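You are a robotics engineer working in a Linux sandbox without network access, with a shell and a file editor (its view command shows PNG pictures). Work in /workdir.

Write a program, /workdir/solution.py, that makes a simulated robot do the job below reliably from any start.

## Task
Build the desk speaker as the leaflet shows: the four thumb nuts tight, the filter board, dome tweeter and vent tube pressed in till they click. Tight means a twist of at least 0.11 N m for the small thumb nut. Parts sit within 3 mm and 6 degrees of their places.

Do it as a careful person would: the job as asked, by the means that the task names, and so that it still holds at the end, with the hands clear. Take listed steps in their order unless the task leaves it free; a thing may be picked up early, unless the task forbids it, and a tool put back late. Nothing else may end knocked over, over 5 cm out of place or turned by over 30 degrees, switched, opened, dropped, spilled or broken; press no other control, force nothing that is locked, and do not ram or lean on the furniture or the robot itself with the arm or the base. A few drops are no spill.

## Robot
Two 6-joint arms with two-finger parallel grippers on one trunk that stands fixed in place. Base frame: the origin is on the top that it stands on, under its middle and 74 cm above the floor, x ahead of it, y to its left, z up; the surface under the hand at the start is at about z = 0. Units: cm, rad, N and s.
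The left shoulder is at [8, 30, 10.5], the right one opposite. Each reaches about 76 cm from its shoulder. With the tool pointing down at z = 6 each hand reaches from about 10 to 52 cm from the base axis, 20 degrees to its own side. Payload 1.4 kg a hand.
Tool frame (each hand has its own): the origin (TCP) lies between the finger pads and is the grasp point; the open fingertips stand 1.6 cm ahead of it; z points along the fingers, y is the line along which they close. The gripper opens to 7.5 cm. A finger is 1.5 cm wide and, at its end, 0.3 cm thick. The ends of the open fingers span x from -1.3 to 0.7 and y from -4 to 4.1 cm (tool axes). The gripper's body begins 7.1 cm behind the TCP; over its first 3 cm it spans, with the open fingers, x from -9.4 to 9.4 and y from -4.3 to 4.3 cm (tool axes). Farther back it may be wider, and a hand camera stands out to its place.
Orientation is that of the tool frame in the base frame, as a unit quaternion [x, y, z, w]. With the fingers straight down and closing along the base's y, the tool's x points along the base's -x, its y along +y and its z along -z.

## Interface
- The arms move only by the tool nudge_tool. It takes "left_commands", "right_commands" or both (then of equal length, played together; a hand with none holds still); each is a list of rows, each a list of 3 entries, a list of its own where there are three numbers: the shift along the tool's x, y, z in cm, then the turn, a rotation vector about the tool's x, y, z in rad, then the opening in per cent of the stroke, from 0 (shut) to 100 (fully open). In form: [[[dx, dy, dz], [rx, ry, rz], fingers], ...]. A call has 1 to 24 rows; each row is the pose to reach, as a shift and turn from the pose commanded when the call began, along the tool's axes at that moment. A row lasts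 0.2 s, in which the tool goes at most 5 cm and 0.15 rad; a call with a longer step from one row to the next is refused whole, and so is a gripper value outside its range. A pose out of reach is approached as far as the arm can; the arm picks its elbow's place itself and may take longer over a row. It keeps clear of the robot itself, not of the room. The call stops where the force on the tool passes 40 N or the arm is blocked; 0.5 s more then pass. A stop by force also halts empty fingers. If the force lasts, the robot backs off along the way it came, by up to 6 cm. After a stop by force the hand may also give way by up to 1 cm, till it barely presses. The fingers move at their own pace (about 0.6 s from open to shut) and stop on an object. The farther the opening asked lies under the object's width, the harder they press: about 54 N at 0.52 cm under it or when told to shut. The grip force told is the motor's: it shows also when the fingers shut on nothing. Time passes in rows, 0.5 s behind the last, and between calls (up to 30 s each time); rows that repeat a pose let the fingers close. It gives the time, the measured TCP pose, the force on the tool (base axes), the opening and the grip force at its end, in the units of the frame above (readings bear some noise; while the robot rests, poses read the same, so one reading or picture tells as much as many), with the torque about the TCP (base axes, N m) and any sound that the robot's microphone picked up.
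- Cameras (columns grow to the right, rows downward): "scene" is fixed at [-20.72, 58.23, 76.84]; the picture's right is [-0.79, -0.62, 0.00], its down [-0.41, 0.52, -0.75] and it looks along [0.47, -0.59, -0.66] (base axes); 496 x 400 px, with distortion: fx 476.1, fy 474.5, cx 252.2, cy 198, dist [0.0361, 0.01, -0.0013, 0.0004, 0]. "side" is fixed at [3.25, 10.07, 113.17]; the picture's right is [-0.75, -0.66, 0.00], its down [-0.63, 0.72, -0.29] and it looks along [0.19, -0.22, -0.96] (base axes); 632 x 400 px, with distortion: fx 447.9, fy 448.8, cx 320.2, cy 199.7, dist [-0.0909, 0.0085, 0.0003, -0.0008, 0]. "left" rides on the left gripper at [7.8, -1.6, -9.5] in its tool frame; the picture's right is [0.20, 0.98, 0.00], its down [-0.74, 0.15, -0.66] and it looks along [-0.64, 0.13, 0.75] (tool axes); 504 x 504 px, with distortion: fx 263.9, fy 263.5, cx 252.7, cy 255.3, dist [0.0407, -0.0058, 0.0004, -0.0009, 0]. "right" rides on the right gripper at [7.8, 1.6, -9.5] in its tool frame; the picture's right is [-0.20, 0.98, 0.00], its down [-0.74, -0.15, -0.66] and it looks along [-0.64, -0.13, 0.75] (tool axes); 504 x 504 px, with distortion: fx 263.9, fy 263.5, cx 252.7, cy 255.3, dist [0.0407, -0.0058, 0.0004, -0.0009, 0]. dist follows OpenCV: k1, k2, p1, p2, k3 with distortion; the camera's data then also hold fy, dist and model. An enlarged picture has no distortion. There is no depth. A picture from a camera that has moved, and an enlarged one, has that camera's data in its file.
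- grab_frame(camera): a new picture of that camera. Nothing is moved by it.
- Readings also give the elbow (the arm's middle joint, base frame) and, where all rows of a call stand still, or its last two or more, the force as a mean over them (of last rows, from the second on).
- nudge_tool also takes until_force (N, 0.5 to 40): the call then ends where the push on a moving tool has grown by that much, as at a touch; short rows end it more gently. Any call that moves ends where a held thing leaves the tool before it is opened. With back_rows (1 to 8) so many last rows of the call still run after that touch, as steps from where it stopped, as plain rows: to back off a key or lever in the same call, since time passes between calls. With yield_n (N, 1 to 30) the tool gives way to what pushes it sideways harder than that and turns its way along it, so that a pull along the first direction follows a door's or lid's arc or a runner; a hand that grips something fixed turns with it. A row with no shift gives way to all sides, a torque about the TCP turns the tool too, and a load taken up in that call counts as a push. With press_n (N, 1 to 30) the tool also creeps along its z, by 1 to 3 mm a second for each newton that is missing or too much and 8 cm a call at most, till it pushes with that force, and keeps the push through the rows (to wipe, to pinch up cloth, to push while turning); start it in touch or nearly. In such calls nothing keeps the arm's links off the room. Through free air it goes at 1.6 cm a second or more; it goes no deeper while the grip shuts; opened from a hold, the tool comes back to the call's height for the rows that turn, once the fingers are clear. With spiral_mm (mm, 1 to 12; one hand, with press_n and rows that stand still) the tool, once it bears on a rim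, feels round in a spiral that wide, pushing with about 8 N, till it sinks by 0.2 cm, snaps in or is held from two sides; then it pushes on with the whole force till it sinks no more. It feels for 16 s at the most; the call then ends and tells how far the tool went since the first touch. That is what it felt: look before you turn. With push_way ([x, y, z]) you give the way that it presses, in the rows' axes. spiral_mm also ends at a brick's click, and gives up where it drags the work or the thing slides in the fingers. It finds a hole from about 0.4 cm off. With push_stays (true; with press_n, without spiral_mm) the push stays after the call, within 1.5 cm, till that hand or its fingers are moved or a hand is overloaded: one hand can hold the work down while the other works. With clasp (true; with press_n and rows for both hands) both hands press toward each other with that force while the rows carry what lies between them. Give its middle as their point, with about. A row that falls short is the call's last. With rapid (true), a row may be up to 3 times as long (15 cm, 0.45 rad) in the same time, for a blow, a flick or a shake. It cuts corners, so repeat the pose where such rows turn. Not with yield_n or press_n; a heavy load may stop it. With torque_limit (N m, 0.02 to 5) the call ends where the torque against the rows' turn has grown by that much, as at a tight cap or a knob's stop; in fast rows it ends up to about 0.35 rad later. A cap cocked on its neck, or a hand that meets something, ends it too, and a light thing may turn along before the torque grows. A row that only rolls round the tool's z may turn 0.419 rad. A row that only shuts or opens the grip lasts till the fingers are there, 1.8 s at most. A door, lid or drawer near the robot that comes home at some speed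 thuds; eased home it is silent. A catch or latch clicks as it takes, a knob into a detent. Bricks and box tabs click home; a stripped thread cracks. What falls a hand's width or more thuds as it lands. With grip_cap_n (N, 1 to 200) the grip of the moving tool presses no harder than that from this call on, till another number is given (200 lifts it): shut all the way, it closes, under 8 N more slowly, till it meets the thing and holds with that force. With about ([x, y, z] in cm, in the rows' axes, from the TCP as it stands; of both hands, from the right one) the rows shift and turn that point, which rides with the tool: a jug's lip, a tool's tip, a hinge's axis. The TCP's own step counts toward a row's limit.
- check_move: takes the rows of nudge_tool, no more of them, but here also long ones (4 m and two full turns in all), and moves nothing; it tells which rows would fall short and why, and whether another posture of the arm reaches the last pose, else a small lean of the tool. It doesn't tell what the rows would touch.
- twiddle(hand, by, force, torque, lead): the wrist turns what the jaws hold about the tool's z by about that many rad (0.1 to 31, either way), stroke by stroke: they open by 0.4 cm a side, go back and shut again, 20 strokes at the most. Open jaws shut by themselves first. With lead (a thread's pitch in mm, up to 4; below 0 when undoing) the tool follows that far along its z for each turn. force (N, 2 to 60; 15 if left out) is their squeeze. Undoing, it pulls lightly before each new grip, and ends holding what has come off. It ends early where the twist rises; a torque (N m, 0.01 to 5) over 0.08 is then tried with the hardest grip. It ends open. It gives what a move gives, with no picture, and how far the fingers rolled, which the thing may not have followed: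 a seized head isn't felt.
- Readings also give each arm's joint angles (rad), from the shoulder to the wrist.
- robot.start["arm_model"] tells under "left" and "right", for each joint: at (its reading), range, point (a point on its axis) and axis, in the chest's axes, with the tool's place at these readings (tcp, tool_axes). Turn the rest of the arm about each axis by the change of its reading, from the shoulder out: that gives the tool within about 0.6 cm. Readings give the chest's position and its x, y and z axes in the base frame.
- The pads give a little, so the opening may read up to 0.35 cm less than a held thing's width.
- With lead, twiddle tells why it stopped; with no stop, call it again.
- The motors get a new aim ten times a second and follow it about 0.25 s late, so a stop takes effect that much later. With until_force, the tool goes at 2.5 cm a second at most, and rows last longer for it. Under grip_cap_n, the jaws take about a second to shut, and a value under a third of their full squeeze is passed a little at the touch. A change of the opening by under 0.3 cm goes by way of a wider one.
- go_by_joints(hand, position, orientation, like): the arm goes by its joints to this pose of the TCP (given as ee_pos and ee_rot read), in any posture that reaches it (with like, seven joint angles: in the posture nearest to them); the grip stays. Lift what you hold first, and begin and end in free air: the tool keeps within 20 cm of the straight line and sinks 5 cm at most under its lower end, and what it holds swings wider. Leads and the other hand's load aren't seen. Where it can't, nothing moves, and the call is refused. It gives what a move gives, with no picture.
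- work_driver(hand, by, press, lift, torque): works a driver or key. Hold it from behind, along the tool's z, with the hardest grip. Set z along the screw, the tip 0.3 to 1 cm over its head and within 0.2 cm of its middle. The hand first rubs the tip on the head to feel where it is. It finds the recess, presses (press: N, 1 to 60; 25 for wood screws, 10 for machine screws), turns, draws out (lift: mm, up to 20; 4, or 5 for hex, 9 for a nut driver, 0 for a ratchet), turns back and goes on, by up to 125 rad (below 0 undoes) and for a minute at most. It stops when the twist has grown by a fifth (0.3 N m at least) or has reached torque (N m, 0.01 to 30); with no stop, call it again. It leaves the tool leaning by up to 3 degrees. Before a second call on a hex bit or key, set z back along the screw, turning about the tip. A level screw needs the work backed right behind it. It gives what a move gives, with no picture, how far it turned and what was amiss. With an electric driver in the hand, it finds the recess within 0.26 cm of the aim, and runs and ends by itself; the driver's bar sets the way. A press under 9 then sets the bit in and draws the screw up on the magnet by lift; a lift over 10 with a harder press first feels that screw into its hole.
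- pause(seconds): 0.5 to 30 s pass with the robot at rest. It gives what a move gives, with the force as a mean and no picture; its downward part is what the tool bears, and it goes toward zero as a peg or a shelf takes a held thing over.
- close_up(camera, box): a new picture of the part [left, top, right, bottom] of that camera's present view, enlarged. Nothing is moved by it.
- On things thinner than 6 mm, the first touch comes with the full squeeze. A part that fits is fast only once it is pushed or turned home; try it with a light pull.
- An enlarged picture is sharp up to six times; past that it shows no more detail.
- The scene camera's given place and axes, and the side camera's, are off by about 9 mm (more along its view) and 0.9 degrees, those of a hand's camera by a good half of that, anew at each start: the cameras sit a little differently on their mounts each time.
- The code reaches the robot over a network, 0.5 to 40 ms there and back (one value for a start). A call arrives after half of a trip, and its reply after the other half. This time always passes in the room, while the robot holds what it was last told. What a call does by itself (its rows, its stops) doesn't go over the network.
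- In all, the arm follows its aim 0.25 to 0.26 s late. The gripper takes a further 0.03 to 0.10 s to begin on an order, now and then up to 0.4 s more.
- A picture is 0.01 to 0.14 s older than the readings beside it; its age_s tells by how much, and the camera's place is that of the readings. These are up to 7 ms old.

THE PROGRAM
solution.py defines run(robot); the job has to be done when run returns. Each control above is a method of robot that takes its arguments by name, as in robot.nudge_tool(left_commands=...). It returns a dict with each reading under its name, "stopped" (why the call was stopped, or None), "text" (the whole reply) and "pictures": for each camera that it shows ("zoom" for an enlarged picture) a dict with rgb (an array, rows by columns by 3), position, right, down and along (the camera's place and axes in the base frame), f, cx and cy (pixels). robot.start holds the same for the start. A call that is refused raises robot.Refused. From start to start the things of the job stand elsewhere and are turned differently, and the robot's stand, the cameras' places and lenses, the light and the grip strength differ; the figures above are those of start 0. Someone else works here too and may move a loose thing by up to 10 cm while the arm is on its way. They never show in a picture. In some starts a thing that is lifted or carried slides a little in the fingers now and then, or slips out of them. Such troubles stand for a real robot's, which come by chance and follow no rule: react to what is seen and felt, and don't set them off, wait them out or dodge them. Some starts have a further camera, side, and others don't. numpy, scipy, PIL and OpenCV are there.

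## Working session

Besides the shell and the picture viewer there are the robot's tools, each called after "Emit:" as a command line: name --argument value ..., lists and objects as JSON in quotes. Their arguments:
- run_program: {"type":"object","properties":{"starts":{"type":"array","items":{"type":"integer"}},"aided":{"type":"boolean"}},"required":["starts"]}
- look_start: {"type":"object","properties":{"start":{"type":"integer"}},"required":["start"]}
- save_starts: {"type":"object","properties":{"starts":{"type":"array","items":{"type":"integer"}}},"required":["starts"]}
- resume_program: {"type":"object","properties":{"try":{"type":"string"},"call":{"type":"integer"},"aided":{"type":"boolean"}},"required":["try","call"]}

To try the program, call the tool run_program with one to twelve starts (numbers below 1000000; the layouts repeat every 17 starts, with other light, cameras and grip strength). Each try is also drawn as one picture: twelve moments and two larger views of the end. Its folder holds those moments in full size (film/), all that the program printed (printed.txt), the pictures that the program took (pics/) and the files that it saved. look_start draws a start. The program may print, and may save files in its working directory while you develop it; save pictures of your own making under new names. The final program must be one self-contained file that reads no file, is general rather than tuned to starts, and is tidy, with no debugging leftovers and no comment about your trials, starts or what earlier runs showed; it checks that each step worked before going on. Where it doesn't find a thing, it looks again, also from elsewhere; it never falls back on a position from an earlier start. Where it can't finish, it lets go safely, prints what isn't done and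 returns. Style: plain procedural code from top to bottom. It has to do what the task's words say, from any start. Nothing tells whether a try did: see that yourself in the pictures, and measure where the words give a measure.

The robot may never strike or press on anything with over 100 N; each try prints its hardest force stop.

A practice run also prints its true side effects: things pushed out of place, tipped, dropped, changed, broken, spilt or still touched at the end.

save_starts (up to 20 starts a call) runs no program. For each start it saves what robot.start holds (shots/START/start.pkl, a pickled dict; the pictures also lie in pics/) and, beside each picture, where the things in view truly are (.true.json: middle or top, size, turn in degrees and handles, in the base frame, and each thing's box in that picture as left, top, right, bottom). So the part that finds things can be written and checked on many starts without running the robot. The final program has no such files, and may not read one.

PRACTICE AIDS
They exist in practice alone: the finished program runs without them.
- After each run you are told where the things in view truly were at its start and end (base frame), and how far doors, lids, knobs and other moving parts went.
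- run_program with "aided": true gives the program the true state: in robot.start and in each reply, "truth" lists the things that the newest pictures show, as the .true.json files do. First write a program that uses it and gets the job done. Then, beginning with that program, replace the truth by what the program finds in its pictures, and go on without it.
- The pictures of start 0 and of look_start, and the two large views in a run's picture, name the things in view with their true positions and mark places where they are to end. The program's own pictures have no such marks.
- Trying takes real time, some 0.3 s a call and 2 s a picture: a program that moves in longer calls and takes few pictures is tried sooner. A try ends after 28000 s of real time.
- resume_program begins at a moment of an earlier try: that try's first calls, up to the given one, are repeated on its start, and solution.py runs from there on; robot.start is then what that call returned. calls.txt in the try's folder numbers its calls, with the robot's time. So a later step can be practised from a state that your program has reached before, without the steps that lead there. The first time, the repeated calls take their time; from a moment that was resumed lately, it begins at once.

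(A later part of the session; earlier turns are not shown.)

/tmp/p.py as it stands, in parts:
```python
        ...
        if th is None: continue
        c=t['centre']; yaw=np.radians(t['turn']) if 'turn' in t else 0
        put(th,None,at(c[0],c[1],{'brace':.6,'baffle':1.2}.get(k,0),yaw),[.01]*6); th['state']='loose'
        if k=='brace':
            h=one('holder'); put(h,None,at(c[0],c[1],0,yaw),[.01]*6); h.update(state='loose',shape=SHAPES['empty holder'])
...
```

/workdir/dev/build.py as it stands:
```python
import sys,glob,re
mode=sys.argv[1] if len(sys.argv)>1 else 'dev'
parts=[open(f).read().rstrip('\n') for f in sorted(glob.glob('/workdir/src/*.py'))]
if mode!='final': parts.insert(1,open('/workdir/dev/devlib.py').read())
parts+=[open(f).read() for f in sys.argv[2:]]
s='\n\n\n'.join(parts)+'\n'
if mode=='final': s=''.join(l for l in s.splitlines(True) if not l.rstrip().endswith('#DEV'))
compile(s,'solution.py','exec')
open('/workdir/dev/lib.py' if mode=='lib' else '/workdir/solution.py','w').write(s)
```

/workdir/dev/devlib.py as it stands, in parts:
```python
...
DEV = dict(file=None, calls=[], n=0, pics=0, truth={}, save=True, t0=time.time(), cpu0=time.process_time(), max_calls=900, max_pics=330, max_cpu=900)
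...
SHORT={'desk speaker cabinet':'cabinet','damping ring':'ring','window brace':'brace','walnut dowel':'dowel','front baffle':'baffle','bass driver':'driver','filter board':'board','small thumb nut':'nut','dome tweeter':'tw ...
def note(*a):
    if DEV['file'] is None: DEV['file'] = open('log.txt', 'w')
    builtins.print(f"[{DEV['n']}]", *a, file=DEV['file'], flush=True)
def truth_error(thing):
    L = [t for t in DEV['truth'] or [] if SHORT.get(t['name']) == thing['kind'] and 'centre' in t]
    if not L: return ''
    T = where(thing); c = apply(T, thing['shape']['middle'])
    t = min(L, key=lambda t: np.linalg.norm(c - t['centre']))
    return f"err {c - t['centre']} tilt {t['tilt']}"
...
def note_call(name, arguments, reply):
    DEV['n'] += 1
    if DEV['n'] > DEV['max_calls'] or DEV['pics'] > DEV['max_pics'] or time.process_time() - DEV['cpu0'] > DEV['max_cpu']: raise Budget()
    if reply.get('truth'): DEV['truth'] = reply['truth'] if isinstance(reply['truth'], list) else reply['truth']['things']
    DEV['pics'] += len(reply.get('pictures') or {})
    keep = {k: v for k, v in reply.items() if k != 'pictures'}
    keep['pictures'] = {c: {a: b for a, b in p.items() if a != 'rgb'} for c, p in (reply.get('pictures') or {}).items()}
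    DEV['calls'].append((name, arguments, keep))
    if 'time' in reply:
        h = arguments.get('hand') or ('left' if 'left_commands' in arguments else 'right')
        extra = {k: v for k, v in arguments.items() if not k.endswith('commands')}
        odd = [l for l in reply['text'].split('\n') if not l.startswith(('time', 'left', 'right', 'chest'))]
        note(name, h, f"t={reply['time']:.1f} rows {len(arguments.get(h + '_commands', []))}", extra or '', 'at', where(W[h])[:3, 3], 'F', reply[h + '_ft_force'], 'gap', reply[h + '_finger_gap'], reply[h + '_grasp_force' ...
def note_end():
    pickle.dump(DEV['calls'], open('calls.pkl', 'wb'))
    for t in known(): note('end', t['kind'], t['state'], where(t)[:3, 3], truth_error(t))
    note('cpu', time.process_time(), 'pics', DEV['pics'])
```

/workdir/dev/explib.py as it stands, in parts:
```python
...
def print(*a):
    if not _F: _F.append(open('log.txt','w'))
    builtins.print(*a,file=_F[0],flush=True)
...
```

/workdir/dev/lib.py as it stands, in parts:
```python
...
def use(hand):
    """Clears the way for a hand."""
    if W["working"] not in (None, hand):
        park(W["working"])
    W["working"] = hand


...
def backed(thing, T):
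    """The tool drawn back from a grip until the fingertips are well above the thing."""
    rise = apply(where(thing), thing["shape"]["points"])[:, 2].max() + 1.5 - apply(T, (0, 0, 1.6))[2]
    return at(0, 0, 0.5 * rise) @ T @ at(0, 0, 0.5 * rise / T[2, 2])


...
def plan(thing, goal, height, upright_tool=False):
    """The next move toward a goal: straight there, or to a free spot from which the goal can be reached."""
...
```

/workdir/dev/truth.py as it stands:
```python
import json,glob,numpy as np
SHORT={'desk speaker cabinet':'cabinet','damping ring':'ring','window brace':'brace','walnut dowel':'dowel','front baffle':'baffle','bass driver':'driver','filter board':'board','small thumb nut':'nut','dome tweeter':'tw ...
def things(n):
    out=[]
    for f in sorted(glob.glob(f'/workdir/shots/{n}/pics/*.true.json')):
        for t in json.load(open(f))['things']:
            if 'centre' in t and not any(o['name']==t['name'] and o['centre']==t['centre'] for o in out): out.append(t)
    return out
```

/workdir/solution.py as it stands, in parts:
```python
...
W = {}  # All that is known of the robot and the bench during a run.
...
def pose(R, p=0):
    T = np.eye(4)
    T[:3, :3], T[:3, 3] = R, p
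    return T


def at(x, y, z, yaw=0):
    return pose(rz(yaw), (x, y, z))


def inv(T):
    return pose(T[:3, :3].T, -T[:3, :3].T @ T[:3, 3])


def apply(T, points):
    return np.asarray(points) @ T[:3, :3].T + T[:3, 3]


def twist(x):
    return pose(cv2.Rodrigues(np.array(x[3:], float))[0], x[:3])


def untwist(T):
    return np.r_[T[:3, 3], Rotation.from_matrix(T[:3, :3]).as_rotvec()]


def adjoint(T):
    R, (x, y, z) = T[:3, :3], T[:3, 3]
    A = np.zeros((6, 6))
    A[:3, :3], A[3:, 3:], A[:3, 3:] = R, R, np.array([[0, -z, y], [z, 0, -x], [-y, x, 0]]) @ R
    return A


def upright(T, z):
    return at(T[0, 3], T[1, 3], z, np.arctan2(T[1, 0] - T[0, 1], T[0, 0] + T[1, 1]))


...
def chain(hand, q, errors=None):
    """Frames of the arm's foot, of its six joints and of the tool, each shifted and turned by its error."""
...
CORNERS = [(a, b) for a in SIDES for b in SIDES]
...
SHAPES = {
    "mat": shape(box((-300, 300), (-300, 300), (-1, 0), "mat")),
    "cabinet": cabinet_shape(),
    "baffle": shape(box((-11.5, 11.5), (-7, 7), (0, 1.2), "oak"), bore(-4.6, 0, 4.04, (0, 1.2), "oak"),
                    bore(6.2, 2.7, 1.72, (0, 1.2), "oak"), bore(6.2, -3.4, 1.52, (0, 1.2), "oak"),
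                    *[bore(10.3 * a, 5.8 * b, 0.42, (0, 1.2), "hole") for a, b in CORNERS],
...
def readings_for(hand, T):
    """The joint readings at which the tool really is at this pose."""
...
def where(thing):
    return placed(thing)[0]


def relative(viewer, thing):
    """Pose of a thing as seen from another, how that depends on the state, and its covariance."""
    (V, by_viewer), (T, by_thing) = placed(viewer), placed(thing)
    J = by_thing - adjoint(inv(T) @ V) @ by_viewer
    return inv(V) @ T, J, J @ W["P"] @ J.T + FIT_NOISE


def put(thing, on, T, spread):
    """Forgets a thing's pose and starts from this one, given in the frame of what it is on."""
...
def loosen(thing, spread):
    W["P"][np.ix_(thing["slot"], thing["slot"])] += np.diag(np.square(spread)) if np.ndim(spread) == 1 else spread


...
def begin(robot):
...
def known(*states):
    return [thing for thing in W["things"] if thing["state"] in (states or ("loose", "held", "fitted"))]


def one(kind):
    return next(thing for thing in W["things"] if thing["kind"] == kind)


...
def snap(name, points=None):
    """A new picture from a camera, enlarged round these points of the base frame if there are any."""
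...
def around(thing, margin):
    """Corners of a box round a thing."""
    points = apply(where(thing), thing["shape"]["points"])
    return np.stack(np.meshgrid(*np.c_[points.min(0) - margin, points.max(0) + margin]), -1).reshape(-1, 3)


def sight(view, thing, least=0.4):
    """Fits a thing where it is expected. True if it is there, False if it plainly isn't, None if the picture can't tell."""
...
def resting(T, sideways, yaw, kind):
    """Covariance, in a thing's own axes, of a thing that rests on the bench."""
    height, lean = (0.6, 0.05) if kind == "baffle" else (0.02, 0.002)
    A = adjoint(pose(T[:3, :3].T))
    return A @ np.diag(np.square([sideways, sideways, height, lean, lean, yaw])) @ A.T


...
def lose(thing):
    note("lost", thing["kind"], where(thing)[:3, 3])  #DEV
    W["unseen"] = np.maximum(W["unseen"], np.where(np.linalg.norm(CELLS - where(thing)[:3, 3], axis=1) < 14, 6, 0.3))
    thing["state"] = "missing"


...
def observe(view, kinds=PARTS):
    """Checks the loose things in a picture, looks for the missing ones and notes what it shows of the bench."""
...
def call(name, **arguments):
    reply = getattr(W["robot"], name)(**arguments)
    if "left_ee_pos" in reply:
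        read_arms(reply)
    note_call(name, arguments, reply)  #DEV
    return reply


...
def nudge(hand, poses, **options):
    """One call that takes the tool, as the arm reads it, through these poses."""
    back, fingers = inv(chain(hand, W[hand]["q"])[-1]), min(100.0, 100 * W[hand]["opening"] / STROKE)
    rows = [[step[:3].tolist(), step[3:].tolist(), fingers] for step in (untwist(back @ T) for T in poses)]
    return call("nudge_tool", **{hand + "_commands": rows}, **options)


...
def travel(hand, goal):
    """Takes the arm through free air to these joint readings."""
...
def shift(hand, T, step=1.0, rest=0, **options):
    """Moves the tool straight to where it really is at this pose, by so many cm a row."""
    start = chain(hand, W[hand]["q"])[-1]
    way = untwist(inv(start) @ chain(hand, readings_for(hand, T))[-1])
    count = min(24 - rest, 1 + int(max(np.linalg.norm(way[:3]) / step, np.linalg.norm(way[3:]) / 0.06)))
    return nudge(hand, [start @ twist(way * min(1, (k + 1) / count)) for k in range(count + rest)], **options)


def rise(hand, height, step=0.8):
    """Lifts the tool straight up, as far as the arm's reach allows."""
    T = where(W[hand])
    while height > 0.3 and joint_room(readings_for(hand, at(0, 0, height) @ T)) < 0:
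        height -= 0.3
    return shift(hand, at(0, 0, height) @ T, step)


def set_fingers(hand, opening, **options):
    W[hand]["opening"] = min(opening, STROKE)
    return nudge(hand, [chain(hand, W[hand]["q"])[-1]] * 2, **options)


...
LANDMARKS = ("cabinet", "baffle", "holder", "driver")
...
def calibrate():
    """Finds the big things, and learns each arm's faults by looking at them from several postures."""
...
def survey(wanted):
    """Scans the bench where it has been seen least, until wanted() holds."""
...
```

```bash
cd /workdir; sed -i "s/yaw=np.radians(t\['turn'\]) if 'turn' in t else 0/yaw=np.radians(t['yaw'])/; s/        if k=='brace':/        if k=='brace':\n            th['T']=at(c[0],c[1],.6,yaw+np.pi\/2*0)/" /tmp/p.py; python3 -c "
import sys; sys.path.insert(0,'dev')
from truth import *
print([t for t in things(0) if 'brace' in t['name'] or 'board' in t['name'] or 'baffle' in t['name']])"; (timeout 500 python3 /tmp/p.py 0 1 2 3 4 5 6 7 > /tmp/p1.txt 2>&1 &) ; timeout 500 python3 /tmp/p.py 8 9 10 11 12 13 14 15 16; sleep 5; cat /tmp/p1.txt
```

```text
[{'name': 'window brace', 'centre': [35.0, -25.5, 3.6], 'size': [0.9, 11.5, 5.9], 'yaw': -90.0, 'tilt': 0, 'foot_top_z': [0.6, 6.5]}, {'name': 'front baffle', 'centre': [28.8, 31.6, 1.9], 'size': [23.0, 14.0, 2.6], 'yaw': -177.0, 'tilt': 3, 'foot_top_z': [0.0, 3.8], 'box': [189, -6, 472, 199]}, {'name': 'filter board', 'centre': [46.1, -18.4, 1.3], 'size': [4.0, 5.6, 2.6], 'yaw': -16.0, 'tilt': 0, 'foot_top_z': [0.0, 2.6]}]
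8 boa:r8>l0g0 rin:l24 bra:l0 dow:l0 dow:l0 dow? dow? baf:l8g3 dri:l0 nut:r8>l0 nut:l0 nut:l0 nut:r0>l0 tub:l40 twe:l0 3s
9 boa:l0>l0g0 rin:l0 bra:l0 dow:l8 dow:l-16 dow:l0 dow:l0 baf:l40>l8g0 dri:l0 nut:l0 nut:r0>l0 nut:l0 nut:r0>l0 tub:r48 twe:l24 5s
10 boa:r0>l16g0 rin:r24 bra:l0 dow:l0 dow:r32 dow:l16 dow:FAIL baf:l16g1 dri:l0 nut:r0>l0 nut:r16>l0 nut:l0 nut:l0 tub:l8 twe:l8 48s
11 boa:r16>l0g0 rin:r24>l8 bra:l0 dow:l0 dow:l0 dow:l0 dow:l0 baf:l16g0 dri:l0 nut:l0 nut:l0 nut:l0 nut:l0 tub:l0 twe:l0 3s
12 boa:r16g0 rin:l24 bra:l0 dow:r48 dow:l0 dow:l0 dow:l48 baf:l24g0 dri:l0 nut:l16>l0 nut:r24>l0 nut:l0 nut:l0 tub:l0 twe:l0 3s
13 boa:l-24>r24g0 rin:r8 bra:FAIL dow:r24 dow:r16 dow:r48 dow:FAIL baf:FAIL dri:l40 nut:r-24>r0 nut:r0 nut:FAIL nut:FAIL tub:r-24 twe:FAIL 72s
14 boa:l24g0 rin:l0 bra:l0 dow:r24 dow:l0 dow:l32 dow:l0 baf:l8g1 dri:l0 nut:r32>l0 nut:l-8>l0 nut:l0 nut:l0 tub:r48 twe:l0 3s
15 boa:l16g0 rin:l24 bra:l0 dow:r24 dow:l0 dow:l40 dow:l0 baf:l32g1 dri:l0 nut:r0>l0 nut:l0 nut:r16>l0 nut:l0 tub:l8 twe:l0 2s
16 boa:l0>l0g0 rin:r0>l8 bra:l0 dow:l8 dow:l24 dow:r24 dow:l0 baf:l16g0 dri:l0 nut:r0>l0 nut:l0 nut:r32>l0 nut? tub:r40 twe:l0 3s
0 boa:r16g0 rin:r16 bra:r0 dow:r0 dow:r0 dow:r0 dow? baf:l8g0 dri:r8 nut:r0 nut:r0 nut:r0 nut:r0 tub:r8 twe:r16 2s
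1 boa:l8g0 rin:l24 bra:l0 dow:l24 dow:l8 dow:l0 dow:l0 baf:l16g2 dri:l8 nut:r32>l0 nut:l0 nut:r0>l0 nut:r0>l0 tub:l0 twe:l0 4s
2 boa:r-24>l24g0 rin:l24 bra:l24 dow? dow? dow? dow? baf:r32>l40g0 dri:FAIL nut:r0>l0 nut:FAIL nut? nut? tub:l24 twe:FAIL 42s
3 boa:r16g0 rin:r0 bra:r0 dow:r0 dow:r0 dow:l0 dow:r8 baf:l8g0 dri:r16 nut:r0 nut:r0 nut:r0 nut:r0 tub:r32 twe:l0 3s
4 boa:l0g0 rin:r16>l8 bra:l0 dow:l32 dow:l24 dow:l0 dow:l24 baf:l32g0 dri:l0 nut:r0>l0 nut:l0 nut:l0 nut:l0 tub:l0 twe:l0 3s
5 boa:l0>l16g0 rin:r16 bra:r0 dow:r8 dow:r16 dow:r8 dow? baf:l8g0 dri:l0 nut:r0 nut:r0>l0 nut:r24>l0 nut:r0 tub:r8 twe:l8 4s
6 boa:l24>l0g0 rin:r24 bra:r0 dow:r24 dow:r8 dow:l8 dow:r16 baf:l8g0 dri:l8 nut:r0 nut:r0 nut:r0 nut:r0 tub:r32 twe:l0 2s
7 boa:r24>r16g0 rin:r16 bra:r0 dow:r0 dow:r0 dow:r0 dow:r8 baf:l8g2 dri:l8 nut:r0 nut:r40>r0 nut:r0 nut:r0 tub:r8 twe:l8 4s
```

```bash
cd /workdir; cat > src/9hold.py <<'EOF'
# ---------------------------------------------------------------- taking, carrying and putting down

def look(hand, *things, margin=1.0):
    """Fits things in an enlarged picture of the first one. Tells whether that one was seen."""
    view = snap(hand, around(things[0], margin))
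    return [sight(view, thing) for thing in things][0]


def find_again(hand, thing):
    """Looks round for a thing that isn't where it was: first from here, then from elsewhere."""
    if thing["state"] != "missing":
        lose(thing)
    observe(snap(hand))
    return survey(lambda: thing["state"] != "missing")


def settle(hand, aim, point, near):
    """Corrects the tool until a point that rides with it is that near to where aim() wants it."""
    for _ in range(5):
        error = untwist(inv(where(W[hand]) @ at(*point)) @ aim() @ at(*point))
        note("settle", error[:3], np.degrees(error[3:]))  #DEV
        if np.linalg.norm(error[:3]) < near and np.linalg.norm(error[3:]) < near / 6:
            return True
        shift(hand, aim())
    return False


def take(thing, way):
    """Picks a thing up in the planned way. False if it has moved or the grip failed."""
    hand, arm = way["hand"], W[way["hand"]]
    use(hand)
    arm["opening"], expected = way["opening"], where(thing)
    if not travel(hand, readings_for(hand, backed(thing, where(thing) @ way["grip"]))):
        return False
    loosen(thing, resting(where(thing), 0.15, 0.03, "part"))
    if not look(hand, thing, margin=1.5):
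        find_again(hand, thing)
        return False
    if np.linalg.norm(where(thing)[:3, 3] - expected[:3, 3]) > 0.5:
        shift(hand, backed(thing, where(thing) @ way["grip"]))
    shift(hand, at(0, 0, 0.7) @ where(thing) @ way["grip"], 0.8)
    look(hand, thing, margin=0.5)
    settle(hand, lambda: where(thing) @ way["grip"], (0, 0, 1.2), 0.1)
    gap = set_fingers(hand, 0)[hand + "_finger_gap"]
    if not -0.5 < gap - way["width"] < 0.9:
        set_fingers(hand, way["opening"])
        shift(hand, backed(thing, where(thing) @ way["grip"]))
        loosen(thing, resting(where(thing), 0.5, 0.1, thing["kind"]))
        return False
    hold(hand, thing, way)
    rise(hand, 4)
    return check_load(hand)


def hold(hand, thing, way):
    """Notes that the fingers have closed on a thing, which centres it between them and squares it to them."""
    arm = W[hand]
    off = untwist(relative(arm, thing)[0] @ way["grip"]) * (1, 0, 1, 0, 1, 0)
    A = adjoint(way["grip"])
    put(thing, arm, twist(off) @ inv(way["grip"]), A @ np.diag(np.square([0.08, 0.03, 0.08, 0.015, 0.03, 0.02])) @ A.T + 1e-6 * np.eye(6))
    thing.update(state="held", way=way)
    arm["load"] = thing


def check_load(hand, view=None):
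    """Sees how the load sits in the fingers, where it may have slid. False if it is gone."""
    arm, thing = W[hand], W[hand]["load"]
    A = adjoint(inv(relative(arm, thing)[0]) @ at(0, 0, 1.2))
    if arm["gap"] > thing["way"]["width"] - 0.55:
        view = view or snap(hand, around(thing, 0.8))
        for slide, turn in ((0.03, 0.01), (0.4, 0.2)):
            loosen(thing, A @ np.diag(np.square([slide, 0.01, slide, 0.005, turn, 0.005])) @ A.T)
            seen = sight(view, thing)
            if seen is not False and (seen or slide > 0.1):
                return True
    note("dropped", thing["kind"])  #DEV
    arm["load"] = None
    put(thing, None, where(thing), [1] * 6)
    lose(thing)
    return False


def tool_for(hand, T):
    """The tool's pose that brings its load to a pose."""
    return T @ inv(relative(W[hand], W[hand]["load"])[0])


def let_go(hand, on, T, spread, state, height):
    """Opens the fingers, notes where the load now is and lifts the hand off it."""
    thing = W[hand]["load"]
    set_fingers(hand, thing["way"]["opening"] - 0.4)
    put(thing, on, T, spread)
    thing["state"], W[hand]["load"] = state, None
    rise(hand, height)


def set_down(hand, goal):
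    """Stands the load on the mat."""
    thing = W[hand]["load"]
    if not travel(hand, readings_for(hand, tool_for(hand, at(0, 0, 3) @ goal))) or not check_load(hand):
        return False
    shift(hand, tool_for(hand, at(0, 0, 0.6) @ goal))
    shift(hand, tool_for(hand, at(0, 0, -0.25) @ goal), 0.2)
    T = upright(where(thing), 0)
    let_go(hand, None, T, resting(T, 0.25, 0.05, "part"), "loose", 4)
    return True
EOF
cat > src/9job.py <<'EOF'
# ---------------------------------------------------------------- the job

# The leaflet's steps: the part, what it goes on, its place there, the heights above that place from which it is
# lowered and at which the fit begins, and the force that seats it.
STEPS = [("board", "cabinet", (6.2, 0, 1.2), 7.0, 0.38, 20), ("ring", "cabinet", (-4.6, 0, 1.2), 7.0, 2.0, 8),
         ("brace", "cabinet", (1.8, 0, 1.2), 7.0, 6.0, 8),
         *[("dowel", "cabinet", (10.3 * a, 5.8 * b, 5.4), 3.0, 1.8, 6) for a, b in CORNERS],
         ("baffle", "cabinet", (0, 0, 7.2), 2.5, 1.2, 10), ("driver", "baffle", (-4.6, 0, -2.42), 5.5, 1.4, 8),
         *[("nut", "baffle", (-4.6 + 3.32 * a, 3.32 * b, 1.6), 2.2, 1.0, 4) for a, b in CORNERS],
         ("tube", "baffle", (6.2, -3.4, -2.4), 4.6, 3.6, 20), ("tweeter", "baffle", (6.2, 2.7, -0.6), 2.8, 1.8, 20)]


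def look_at_work(hand, host, view):
    """Fits the speaker in a picture. Tells whether the piece that takes the next part was seen."""
    seen = [sight(view, thing) for thing in [host] + [thing for thing in known("fitted") + [one("cabinet")] if thing is not host and thing["kind"] in LANDMARKS]]
    return seen[0]


def height_over(thing, host, place):
    return (inv(place) @ relative(host, thing)[0])[:3, 3]


def insert(hand, step, place):
    """Brings the load over its place and pushes it home."""
    kind, host, _, high, entry, force = step
    arm, thing, host = W[hand], W[hand]["load"], one(host)

    def aim(height):
        return tool_for(hand, where(host) @ at(0, 0, height) @ place)

    if not travel(hand, readings_for(hand, aim(high))):
        return False
    loosen(one("cabinet"), resting(where(one("cabinet")), 0.1, 0.01, "cabinet"))
    view = snap(hand)
    look_at_work(hand, host, view)
    if not check_load(hand, view):
        return False
    point = relative(arm, thing)[0][:3, 3]
    if high - entry > 2:
        settle(hand, lambda: aim(high), point, 0.2)
    shift(hand, aim(entry + 0.5), 0.7)
    view = snap(hand, around(thing, 1.5))
    look_at_work(hand, host, view)
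    if not check_load(hand, view):
        return False
    settle(hand, lambda: aim(entry + 0.3), point, 0.06)
    note("before", height_over(thing, host, place))  #DEV
    if kind == "nut":
        shift(hand, aim(entry - 0.3), 0.15)
        note("on stud", height_over(thing, host, place))  #DEV
        look(hand, thing)
        for _ in range(3):
            reply = call("twiddle", hand=hand, by=31, force=20, torque=0.16, lead=1.5)
            look(hand, thing)
            note("twiddled", height_over(thing, host, place), reply["text"])  #DEV
            if "twist" in reply["text"]:
                break
    else:
        down = where(arm)[:3, :3].T @ (0, 0, -1)
        nudge(hand, [chain(hand, arm["q"])[-1]] * 3, press_n=force, spiral_mm=3, push_way=down.tolist())
        note("after", height_over(thing, host, place))  #DEV
    let_go(hand, host, place, [0.03, 0.03, 0.2, 0.005, 0.005, 0.01], "fitted", high)
    look(hand, thing)
    note("placed", kind, height_over(thing, host, place), truth_error(thing), truth_place(thing))  #DEV
    return True


def do_step(step):
    kind, host = step[0], one(step[1])
    for attempt in range(5):
        if not survey(lambda: any(thing["kind"] == kind for thing in known("loose"))):
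            return False
        goal = where(host) @ at(*step[2])
        thing = min((thing for thing in known("loose") if thing["kind"] == kind), key=lambda thing: np.linalg.norm(where(thing)[:3, 3] - goal[:3, 3]))
        way = plan(thing, goal, step[3], kind == "nut")
        note("PLAN", kind, way and (way["hand"], way["way"], way["final"], way["cost"]))  #DEV
        if way is None:
            return False
        place = inv(where(host)) @ way["goal"]
        if take(thing, way):
            if not way["final"]:
                set_down(way["hand"], way["goal"])
            elif insert(way["hand"], step, place):
                return True
            if W[way["hand"]]["load"]:
                return False
    return False


def run(robot):
    if not resumed(robot):  #DEV
      begin(robot)  #DEV
      calibrate()  #DEV
      survey(lambda: not known("missing"), 8)  #DEV
    try:  #DEV
      for k, step in enumerate(STEPS):  #DEV
        if k < W.get("step", 0): continue  #DEV
        checkpoint(k)  #DEV
        if k >= DEV["stop"] or not do_step(step): break  #DEV
    finally:  #DEV
      note_end()  #DEV
EOF
cat >> dev/devlib.py <<'EOF'
DEV['stop'] = 99; DEV['resume'] = None
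def checkpoint(k):
    W['step'] = k; note('CHECKPOINT step', k, 'call', DEV['n'], f"cpu {time.process_time() - DEV['cpu0']:.0f} wall {time.time() - DEV['t0']:.0f}")
    pickle.dump(({a: b for a, b in W.items() if a != 'robot'}, DEV['n'], DEV['pics'], DEV['all']), open(f'ck{k}.pkl', 'wb'))
def resumed(robot):
    if not DEV['resume']: return False
    w, DEV['n'], DEV['pics'], DEV['all'] = pickle.load(open(DEV['resume'], 'rb')); W.clear(); W.update(w, robot=robot)
    for t in W['things']: t['shape'] = SHAPES['empty holder' if t['kind'] == 'holder' and t['state'] != 'missing' else t['kind']]
    return True
def truth_place(thing):
    """true place of the thing in the true cabinet's frame"""
    L = [t for t in DEV['truth'] or [] if SHORT.get(t['name']) == thing['kind'] and 'centre' in t]; c = DEV['all'].get('desk speaker cabinet')
    if not L or not c: return ''
    C = at(*c['centre'][:2], 0, np.radians(c['yaw'])); m = apply(inv(where(one('cabinet'))) @ where(thing), thing['shape']['middle'])
    t = min(L, key=lambda t: np.linalg.norm(apply(inv(C), t['centre']) - m))
    return f"TRUE in cabinet {apply(inv(C), t['centre'])} foot {t['foot_top_z']} yaw {t['yaw'] - c['yaw']:.0f} tilt {t['tilt']} cabinet {c['centre']} {c['yaw']}"
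DEV['all'] = {}
EOF
sed -i "s/^    DEV\['pics'\] += len/    DEV['all'].update({t['name']: t for t in DEV['truth'] or []})\n    DEV['pics'] += len/" dev/devlib.py
cat > dev/go.sh <<'EOF'
#!/bin/bash
# go.sh [stop] [resume pickle]  -> dev build
echo "DEV['stop']=${1:-99}; DEV['resume']='$2'" > /tmp/opt.py
cd /workdir && python3 dev/build.py dev /tmp/opt.py ${@:3}
EOF
chmod +x dev/go.sh; dev/go.sh 3; python3 -m pyflakes solution.py 2>/dev/null | head
```

```text
(no output)
```

Emit:
run_program --starts '[3]' --aided true

```text
start 3: the program ran to its end; ended at 184 s after 105 calls; force stops 0; side effects: none; picture: runs/008_start3/film.png
truly, at the start (base frame, cm): desk speaker cabinet middle [16.0, -3.7, 3.6], turned 78.0 degrees; damping ring middle [44.5, -46.1, 1.1], turned -172.0 degrees; window brace middle [30.0, -20.5, 3.6], turned -90.0 degrees; walnut dowel middle [44.0, -12.2, 1.5], turned 20.0 degrees; walnut dowel middle [37.3, -12.9, 1.5], turned -56.0 degrees; walnut dowel middle [29.9, 10.7, 1.5], turned 64.0 degrees; walnut dowel middle [41.2, -14.1, 1.5], turned 101.0 degrees; front baffle middle [43.0, 28.7, 2.5], turned -90.0 degrees; bass driver middle [17.2, 18.8, 3.5], turned -108.0 degrees; filter board middle [45.7, -27.9, 1.3], turned -76.0 degrees; small thumb nut middle [44.1, -40.5, 0.7], turned 162.0 degrees; small thumb nut middle [31.1, -37.1, 0.7], turned 29.0 degrees; small thumb nut middle [25.1, -43.8, 0.7], turned 62.0 degrees; small thumb nut middle [31.2, -7.8, 0.7], turned -4.0 degrees; dome tweeter middle [24.0, 34.3, 1.4], turned 14.0 degrees; bass vent tube middle [45.9, -3.6, 2.3], turned 136.0 degrees
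truly, at the end (base frame, cm): desk speaker cabinet middle [16.0, -3.6, 3.6], turned 78.0 degrees; damping ring middle [15.0, -8.1, 2.3], turned -81.0 degrees; window brace middle [15.9, -1.7, 7.7], turned -103.0 degrees; walnut dowel middle [44.0, -12.2, 1.5], turned 20.0 degrees; walnut dowel middle [37.3, -12.9, 1.5], turned -56.0 degrees; walnut dowel middle [29.9, 10.7, 1.5], turned 64.0 degrees; walnut dowel middle [41.2, -14.1, 1.5], turned 101.0 degrees; front baffle middle [43.0, 28.7, 2.5], turned -90.0 degrees; bass driver middle [17.2, 18.8, 3.5], turned -108.0 degrees; filter board middle [17.3, 2.4, 2.5], turned 77.0 degrees; small thumb nut middle [44.1, -40.5, 0.7], turned 162.0 degrees; small thumb nut middle [31.1, -37.1, 0.7], turned 29.0 degrees; small thumb nut middle [25.1, -43.8, 0.7], turned 62.0 degrees; small thumb nut middle [31.2, -7.8, 0.7], turned -4.0 degrees; dome tweeter middle [24.0, 34.3, 1.4], turned 14.0 degrees; bass vent tube middle [45.9, -3.6, 2.3], turned 136.0 degrees
```

```bash
cd /workdir; sed -n '/CHECKPOINT step 0/,$p' runs/008_start3/log.txt | grep -v " end " | cut -c1-330; tail -3 runs/008_start3/calls.txt | cut -c1-200
```

```text
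[26] CHECKPOINT step 0 call 26 cpu 10 wall 51
[26] PLAN board ('right', ((0, 0.105, 0.9, 0, 4.79, 6.0), np.float64(0.2792526803190927), 0), True, np.float64(1.0524633253379667))
[26] travel right [0.09 0.44 1.51 1.07 1.84 1.47] 51
[27] nudge_tool right t=55.1 rows 19  at [ 31.65 -10.04  16.16] F [-1.1, -1.8, -0.8] gap 6.03 0.0 
[28] nudge_tool right t=59.4 rows 19  at [ 44.96 -27.61   6.18] F [1.3, 1.0, 1.9] gap 6.03 0.1 
[29] fit right pic11 board loose share 0.54 col 0.88 part 1.00 px 26315 m0 0.54 blur 23.5 d [ 0.56 -0.8  -0.49] [-0.8 -0.3  0.3]
[30] nudge_tool right t=60.8 rows 2  at [ 44.22 -27.98   5.56] F [0.3, 0.5, 1.1] gap 6.03 0.1 
[31] nudge_tool right t=61.9 rows 3  at [ 44.24 -28.57   3.33] F [0.2, 0.4, 0.6] gap 6.03 0.1 
[32] fit right pic12 board loose share 0.60 col 0.90 part 1.00 px 46034 m0 0.88 blur 3.3 d [-0.01  0.01 -0.03] [ 0.  -0.1 -0.2]
[32] settle [0.29 0.04 0.68] [ 0.11 -0.06  0.38]
[33] nudge_tool right t=62.7 rows 1  at [ 44.19 -28.56   2.67] F [-0.6, -0.4, 1.3] gap 6.03 0.0 
[33] settle [0.08 0.07 0.03] [-0.22  0.17 -0.14]
[34] nudge_tool right t=63.5 rows 1  at [ 44.2  -28.52   2.58] F [-0.5, -0.6, -0.1] gap 6.03 0.0 
[34] settle [ 0.02  0.04 -0.05] [-0.09  0.1  -0.14]
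[35] nudge_tool right t=64.6 rows 2  at [ 44.2  -28.54   2.53] F [-0.1, 0.8, 0.5] gap 4.71 57.2 
[36] nudge_tool right t=66.3 rows 6  at [ 43.98 -28.54   5.59] F [0.3, -0.1, -1.4] gap 4.71 58.3 
[37] fit right pic13 board held share 0.59 col 0.88 part 0.98 px 35530 m0 0.89 blur 4.3 d [-0.07  0.01  0.01] [ 0.1 -0.2 -0.1]
[37] travel right [ 1.27  0.13  1.71  0.93  1.54 -0.01] 47
[38] nudge_tool right t=70.7 rows 18  at [32.89 -8.97 11.68] F [-0.4, 1.4, -2.1] gap 4.71 58.2 
[39] nudge_tool right t=74.8 rows 18  at [15.99  1.72 11.06] F [-0.2, -0.2, 0.3] gap 4.71 58.5 
[40] fit right pic14 cabinet loose share 0.72 col 0.90 part 0.24 px 69986 m0 0.92 blur 8.7 d [0.07 0.04 0.03] [-0.1 -0.2  0.1]
[40] fit right pic14 board held share 0.38 col 0.79 part 0.98 px 8790 m0 0.79 blur 0.8 d [-0.03 -0.01 -0.02] [-0.   0.2 -0.3]
[40] fit right pic14 board held share 0.38 col 0.79 part 0.98 px 8790 m0 0.79 blur 8.2 d [-0.05 -0.   -0.  ] [ 0.   0.5 -0.3]
[40] settle [-0.05  0.15  0.37] [-0.56  0.61  0.21]
[41] nudge_tool right t=76.3 rows 1  at [15.84  1.75 10.44] F [-0.9, -4.6, -2.2] gap 4.71 57.7 
[41] settle [-0.22 -0.02 -0.18] [-0.02 -0.44  0.23]
[42] nudge_tool right t=77.1 rows 1  at [15.9   2.04 10.69] F [0.3, 1.1, -0.1] gap 4.71 58.3 
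[42] settle [ 0.15 -0.03 -0.02] [-0.01  0.02  0.13]
[43] nudge_tool right t=79.4 rows 9  at [15.92  2.06  4.79] F [1.2, 2.2, 0.9] gap 4.71 57.7 
[44] fit right pic15 cabinet loose share 0.36 col 0.85 part 0.22 px 173822 m0 0.84 blur 7.8 d [-0.05 -0.01  0.04] [-0.  -0.  -0.2]
[44] fit right pic15 board held share 0.00 col 0.00 part 0.98 px 25506 m0 0.52 blur 14.1 d [0. 0. 0.] [0. 0. 0.]
[44] fit right pic15 board held share 0.00 col 0.00 part 0.98 px 25506 m0 0.52 blur 19.8 d [0. 0. 0.] [0. 0. 0.]
[44] settle [ 0.32 -0.03  0.37] [-0.02  0.29  0.08]
[45] nudge_tool right t=81.6 rows 1  at [15.85  1.79  4.25] F [0.1, -1.6, 0.9] gap 4.71 58.1 
[45] settle [-0.11 -0.05 -0.08] [ 0.02  0.04 -0.08]
[46] nudge_tool right t=82.3 rows 1  at [15.84  1.75  4.15] F [-0.4, -1.3, -0.8] gap 4.71 58.2 
[46] settle [-0.19 -0.05 -0.15] [ 0.07 -0.34 -0.11]
[47] nudge_tool right t=83.0 rows 1  at [15.87  1.88  4.28] F [0.0, -1.8, -0.7] gap 4.71 57.5 
[47] settle [-0.02 -0.05 -0.07] [ 0.18 -0.22 -0.01]
[48] nudge_tool right t=83.9 rows 1  at [15.95  1.95  4.31] F [-0.3, -1.5, -1.7] gap 4.71 57.7 
[48] settle [ 0.08  0.02 -0.07] [-0.06 -0.01 -0.13]
[49] nudge_tool right t=84.6 rows 1  at [15.92  1.95  4.33] F [0.1, 1.6, -0.5] gap 4.71 58.0 
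[49] before [0.09 0.01 0.66]
[50] nudge_tool right t=87.8 rows 3 {'press_n': 20, 'spiral_mm': 3, 'push_way': [0.27021364128514086, 0.004402871546977343, 0.9627903212982388]} at [15.9   1.95  3.62] F [1.2, 1.8, -0.4] gap 4.71 58.2 stopped in row 3 (right hand): it sank and bears again, or is held from two sides; the commanded pose is now the measured one the
[50] after [ 0.09  0.04 -0.05]
[51] nudge_tool right t=88.7 rows 2  at [15.91  1.99  3.63] F [-0.2, -0.5, 0.1] gap 5.61 0.0 
[52] nudge_tool right t=91.0 rows 9  at [15.84  1.91 10.04] F [1.0, 3.2, 0.5] gap 5.61 0.0 
[53] fit right pic16 board fitted share 0.28 col 0.80 part 0.96 px 32939 m0 0.80 blur 8.7 d [-0.05  0.03 -0.02] [ 0.1  0.4 -0.3]
[53] placed board [0. 0. 0.] err [-1.26 -0.45 -0.05] tilt 0 TRUE in cabinet [ 6.24 -0.    2.5 ] foot [1.2, 3.8] yaw -1 tilt 0 cabinet [16.0, -3.7, 3.6] 78.0
[53] CHECKPOINT step 1 call 53 cpu 14 wall 96
[53] PLAN ring ('right', ((0, 0, 0.7, 0, 5.4, 6.6), np.float64(0.0), 23), True, np.float64(0.394101961553165))
[53] travel right [-0.4   0.73  1.11  1.23  1.59 -0.08] 73
[54] nudge_tool right t=94.7 rows 12  at [ 34.19 -18.34  13.77] F [-1.7, -0.8, -1.2] gap 6.59 0.1 
[55] nudge_tool right t=97.7 rows 12  at [ 42.96 -46.88   5.62] F [-5.0, 3.0, -0.7] gap 6.59 0.1 
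[56] fit right pic17 ring loose share 0.85 col 0.99 part 1.00 px 31436 m0 0.97 blur 20.0 d [-0.16  0.18  0.11] [-0.1  0.1 -0. ]
[57] nudge_tool right t=99.2 rows 4  at [ 42.98 -46.9    3.26] F [0.3, -0.1, 0.8] gap 6.59 0.1 
[58] fit right pic18 ring loose share 0.84 col 0.99 part 1.00 px 55358 m0 0.99 blur 18.5 d [ 0.07 -0.02  0.08] [-0.1 -0.1  0.1]
[58] settle [0.04 0.16 0.88] [-0.1  -0.05 -0.19]
[59] nudge_tool right t=100.2 rows 1  at [ 42.96 -46.81   2.21] F [0.2, -0.6, 0.4] gap 6.59 0.1 
[59] settle [ 0.03  0.08 -0.1 ] [-0.11 -0.1  -0.15]
[60] nudge_tool right t=100.9 rows 1  at [ 42.76 -46.7    1.9 ] F [1.8, 0.1, 1.3] gap 6.59 0.0 
[60] settle [-0.2   0.03 -0.41] [-0.04 -0.49 -0.06]
[61] nudge_tool right t=101.6 rows 1  at [ 42.88 -46.71   2.12] F [-3.3, 0.2, -0.9] gap 6.59 0.1 
[61] settle [-0.07  0.01 -0.19] [ 0.03 -0.28  0.2 ]
[62] nudge_tool right t=102.4 rows 1  at [ 43.01 -46.77   2.34] F [-1.6, 0.0, -1.6] gap 6.59 0.1 
[62] settle [0.08 0.03 0.03] [0.01 0.07 0.19]
[63] nudge_tool right t=103.5 rows 2  at [ 43.09 -46.77   2.41] F [2.6, -1.1, 1.3] gap 5.24 57.6 
[64] nudge_tool right t=105.2 rows 6  at [ 42.98 -46.76   6.32] F [-0.3, 0.0, -0.9] gap 5.24 57.9 
[65] fit right pic19 ring held share 0.81 col 0.98 part 1.00 px 44939 m0 0.98 blur 4.4 d [0.04 0.   0.12] [-0.1 -0.2 -0. ]
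[65] travel right [ 1.25 -0.01  1.89  1.18  1.56 -0.04] 62
[66] nudge_tool right t=109.0 rows 15  at [ 37.31 -20.76  13.04] F [2.1, 0.1, 2.0] gap 5.24 58.1 
[67] nudge_tool right t=112.5 rows 15  at [13.59 -8.52 10.71] F [0.1, -0.2, 0.9] gap 5.24 57.7 
[68] fit right pic20 cabinet loose share 0.71 col 0.97 part 0.74 px 54867 m0 0.97 blur 2.5 d [-0.11 -0.08  0.04] [-0.1  0.2 -0.1]
[68] fit right pic20 ring held share 0.66 col 0.91 part 1.00 px 9821 m0 0.90 blur 0.9 d [-0.01 -0.01 -0.01] [ 0.  -0.1  0. ]
[68] settle [-0.04 -0.06  0.19] [-0.42  0.99  0.07]
[69] nudge_tool right t=113.5 rows 1  at [13.6  -8.47 10.13] F [-0.6, -1.2, -1.3] gap 5.24 57.8 
[69] settle [-0.06 -0.06 -0.34] [-0.1  -0.72  0.21]
[70] nudge_tool right t=114.2 rows 1  at [13.67 -8.41 10.29] F [-1.6, -2.7, -1.3] gap 5.24 57.5 
[70] settle [ 0.03 -0.   -0.18] [-0.07 -0.39  0.26]
[71] nudge_tool right t=116.1 rows 7  at [13.73 -8.34  6.49] F [-0.1, 0.4, 0.9] gap 5.24 57.1 
[72] fit right pic21 cabinet loose share 0.51 col 0.94 part 0.39 px 140888 m0 0.94 blur 2.6 d [0.01 0.03 0.  ] [-0.  -0.2  0.1]
[72] fit right pic21 ring held share 0.46 col 0.77 part 1.00 px 30087 m0 0.77 blur 1.5 d [0.01 0.   0.  ] [-0.  -0.1 -0. ]
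[72] settle [0.17 0.05 0.73] [0.04 0.44 0.2 ]
[73] nudge_tool right t=117.2 rows 1  at [13.66 -8.51  5.65] F [-0.3, -1.5, 0.4] gap 5.24 56.7 
[73] settle [-0.02  0.   -0.12] [ 0.1   0.07 -0.2 ]
[74] nudge_tool right t=117.9 rows 1  at [13.68 -8.53  5.66] F [-0.2, -0.3, 0.1] gap 5.24 57.7 
[74] settle [-0.04  0.03 -0.11] [ 0.07  0.06 -0.16]
[75] nudge_tool right t=118.7 rows 1  at [13.65 -8.51  5.67] F [-0.3, -0.1, -0.7] gap 5.24 57.9 
[75] settle [-0.02 -0.01 -0.1 ] [ 0.07  0.1  -0.14]
[76] nudge_tool right t=119.4 rows 1  at [13.64 -8.52  5.68] F [-0.5, 0.0, -0.8] gap 5.24 57.3 
[76] settle [-0.04 -0.01 -0.09] [0.06 0.02 0.08]
[77] nudge_tool right t=120.1 rows 1  at [13.69 -8.48  5.83] F [-0.8, -0.1, -0.7] gap 5.24 57.7 
[77] before [ 0.   -0.04  2.36]
[78] nudge_tool right t=138.9 rows 3 {'press_n': 8, 'spiral_mm': 3, 'push_way': [-0.0006339054008546101, 0.004410340047695514, 0.9999900734830355]} at [13.72 -8.36  3.46] F [-1.1, -4.6, 9.6] gap 5.24 57.1  the right tool went since the first touch: [-0.03, 0.01, 0.03]
[78] after [ 0.08 -0.06 -0.01]
[79] nudge_tool right t=139.8 rows 2  at [13.85 -7.85  3.03] F [-1.0, -0.3, 2.3] gap 6.24 0.0 
[80] nudge_tool right t=142.2 rows 9  at [13.83 -7.69  8.96] F [-0.6, -0.3, -1.9] gap 6.29 0.0 
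[81] fit right pic22 ring fitted share 0.36 col 0.81 part 0.99 px 40575 m0 0.81 blur 5.1 d [0.04 0.05 0.1 ] [-0. -0.  0.]
[81] placed ring [0. 0. 0.] err [-1.36 -0.52 -0.02] tilt 0 TRUE in cabinet [-4.61  0.04  2.3 ] foot [1.2, 3.4] yaw -159 tilt 0 cabinet [16.0, -3.6, 3.6] 78.0
[81] CHECKPOINT step 2 call 81 cpu 16 wall 154
[81] PLAN brace ('right', ((0, 0, 4.0, 1.5707963267948966, 0.9, 2.4), np.float64(0.0), 0), True, np.float64(0.6594051439054833))
[81] travel right [0.33 0.05 1.88 1.14 1.57 0.39] 27
[82] nudge_tool right t=146.5 rows 16  at [ 28.58 -20.86   9.97] F [-0.8, -0.1, 1.2] gap 2.42 0.1 
[83] fit right pic23 brace loose share 0.96 col 1.00 part 0.98 px 15146 m0 1.00 blur 7.0 d [-0.04 -0.07  0.06] [ 0.1 -0.1 -0. ]
[84] nudge_tool right t=148.1 rows 4  at [ 28.57 -20.94   7.01] F [-0.6, 0.2, 1.4] gap 2.42 0.2 
[85] fit right pic24 brace loose share 0.88 col 1.00 part 0.97 px 23533 m0 1.00 blur 2.3 d [ 0.06 -0.04  0.02] [-0.  -0.1  0. ]
[85] settle [ 0.09 -0.09  0.75] [ 0.24 -0.18 -0.04]
[86] nudge_tool right t=148.9 rows 1  at [ 28.42 -20.99   6.17] F [1.1, 0.8, 0.5] gap 2.42 0.1 
[86] settle [-0.08  0.   -0.08] [ 0.19 -0.26 -0.06]
[87] nudge_tool right t=149.6 rows 1  at [ 28.41 -21.05   6.13] F [-1.0, -0.2, 0.7] gap 2.42 0.1 
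[87] settle [-0.09  0.07 -0.11] [-0.22 -0.27 -0.06]
[88] nudge_tool right t=150.3 rows 1  at [ 28.52 -21.04   6.15] F [0.7, -0.2, 0.1] gap 2.42 0.0 
[88] settle [ 0.02  0.06 -0.09] [-0.29 -0.04 -0.01]
[89] nudge_tool right t=151.1 rows 1  at [ 28.51 -21.04   6.19] F [0.1, -0.1, -0.6] gap 2.42 0.0 
[89] settle [ 0.02  0.06 -0.05] [-0.18 -0.04 -0.07]
[90] nudge_tool right t=152.2 rows 2  at [ 28.51 -21.04   6.19] F [0.2, 0.8, 0.4] gap 0.85 57.9 
[91] nudge_tool right t=153.9 rows 6  at [ 28.5  -21.    10.02] F [-0.5, 0.5, -1.8] gap 0.85 58.1 
[92] fit right pic25 brace held share 0.91 col 1.00 part 0.80 px 18034 m0 1.00 blur 4.0 d [-0.03 -0.03  0.03] [-0.1  0.3 -0. ]
[92] travel right [1.11 0.1  1.65 1.33 1.56 1.39] 36
[93] nudge_tool right t=157.9 rows 16  at [15.13 -2.57 13.99] F [0.4, 0.3, 0.7] gap 0.85 57.8 
[94] fit right pic26 cabinet loose share 0.83 col 0.99 part 0.81 px 63907 m0 1.00 blur 2.6 d [ 0.07  0.01 -0.04] [-0.1  0.   0. ]
[94] fit right pic26 brace held share 0.84 col 0.97 part 0.81 px 6743 m0 0.97 blur 0.9 d [ 0.02 -0.01  0.03] [-0.  -0.2 -0. ]
[95] nudge_tool right t=159.0 rows 2  at [15.25 -2.1  13.25] F [2.0, 0.7, 0.7] gap 0.85 57.8 
[96] fit right pic27 cabinet loose share 0.84 col 0.98 part 0.69 px 111491 m0 0.98 blur 1.0 d [-0.02  0.07 -0.01] [0.  0.1 0. ]
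[96] fit right pic27 brace held share 0.82 col 0.96 part 0.81 px 13218 m0 0.97 blur 1.3 d [-0.    0.01  0.01] [ 0.1  0.  -0. ]
[96] settle [ 0.22 -0.26  0.32] [ 0.5   0.43 -0.2 ]
[97] nudge_tool right t=159.9 rows 1  at [15.11 -2.2  12.89] F [-0.2, 0.2, -0.2] gap 0.85 58.6 
[97] settle [ 0.02 -0.07 -0.04] [-0.04 -0.13  0.05]
[98] nudge_tool right t=160.7 rows 1  at [15.08 -2.28 12.81] F [1.0, 1.5, 0.5] gap 0.85 57.8 
[98] settle [ 0.01  0.02 -0.12] [-0.19 -0.17  0.03]
[99] nudge_tool right t=161.4 rows 1  at [14.94 -2.26 12.79] F [0.7, 1.3, 0.0] gap 0.85 58.1 
[99] settle [-0.13  0.03 -0.13] [-0.15 -0.03 -0.04]
[100] nudge_tool right t=162.1 rows 1  at [14.96 -2.3  12.8 ] F [0.5, 1.1, -0.6] gap 0.85 58.1 
[100] settle [-0.09  0.07 -0.13] [-0.23 -0.07 -0.03]
[101] nudge_tool right t=162.8 rows 1  at [15.02 -2.21 12.98] F [-2.5, -3.0, -1.7] gap 0.85 58.3 
[101] before [-0.04 -0.05  6.36]
[102] nudge_tool right t=180.6 rows 3 {'press_n': 8, 'spiral_mm': 3, 'push_way': [0.003107922650722811, 0.004897103296077239, 0.9999831794565869]} at [14.87 -2.04 12.46] F [3.1, -0.3, 9.4] gap 0.85 58.0  the right tool went since the first touch: [-0.02, 0.07, -0.07]
[102] after [-0.47 -0.34  5.84]
[103] nudge_tool right t=181.7 rows 2  at [14.92 -2.18 11.34] F [0.9, -1.3, 1.8] gap 1.99 0.1 
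[104] nudge_tool right t=184.1 rows 9  at [14.86 -2.04 17.72] F [-1.7, -2.8, -2.6] gap 1.99 0.1 
[105] fit right pic28 brace fitted share 0.52 col 0.98 part 0.94 px 12231 m0 0.89 blur 3.6 d [0.22 0.06 0.09] [ 0.1 -0.6  0.2]
[105] placed brace [0.03 0.   0.09] err [-0.84 -0.63 -3.51] tilt 29 TRUE in cabinet [1.84 0.49 7.7 ] foot [2.3, 13.0] yaw -181 tilt 29 cabinet [16.0, -3.6, 3.6] 78.0
[105] CHECKPOINT step 3 call 105 cpu 17 wall 226
[105] cpu 17.432970533 pics 28
103 181.7 s nudge_tool
104 184.1 s nudge_tool
105 184.1 s close_up
```

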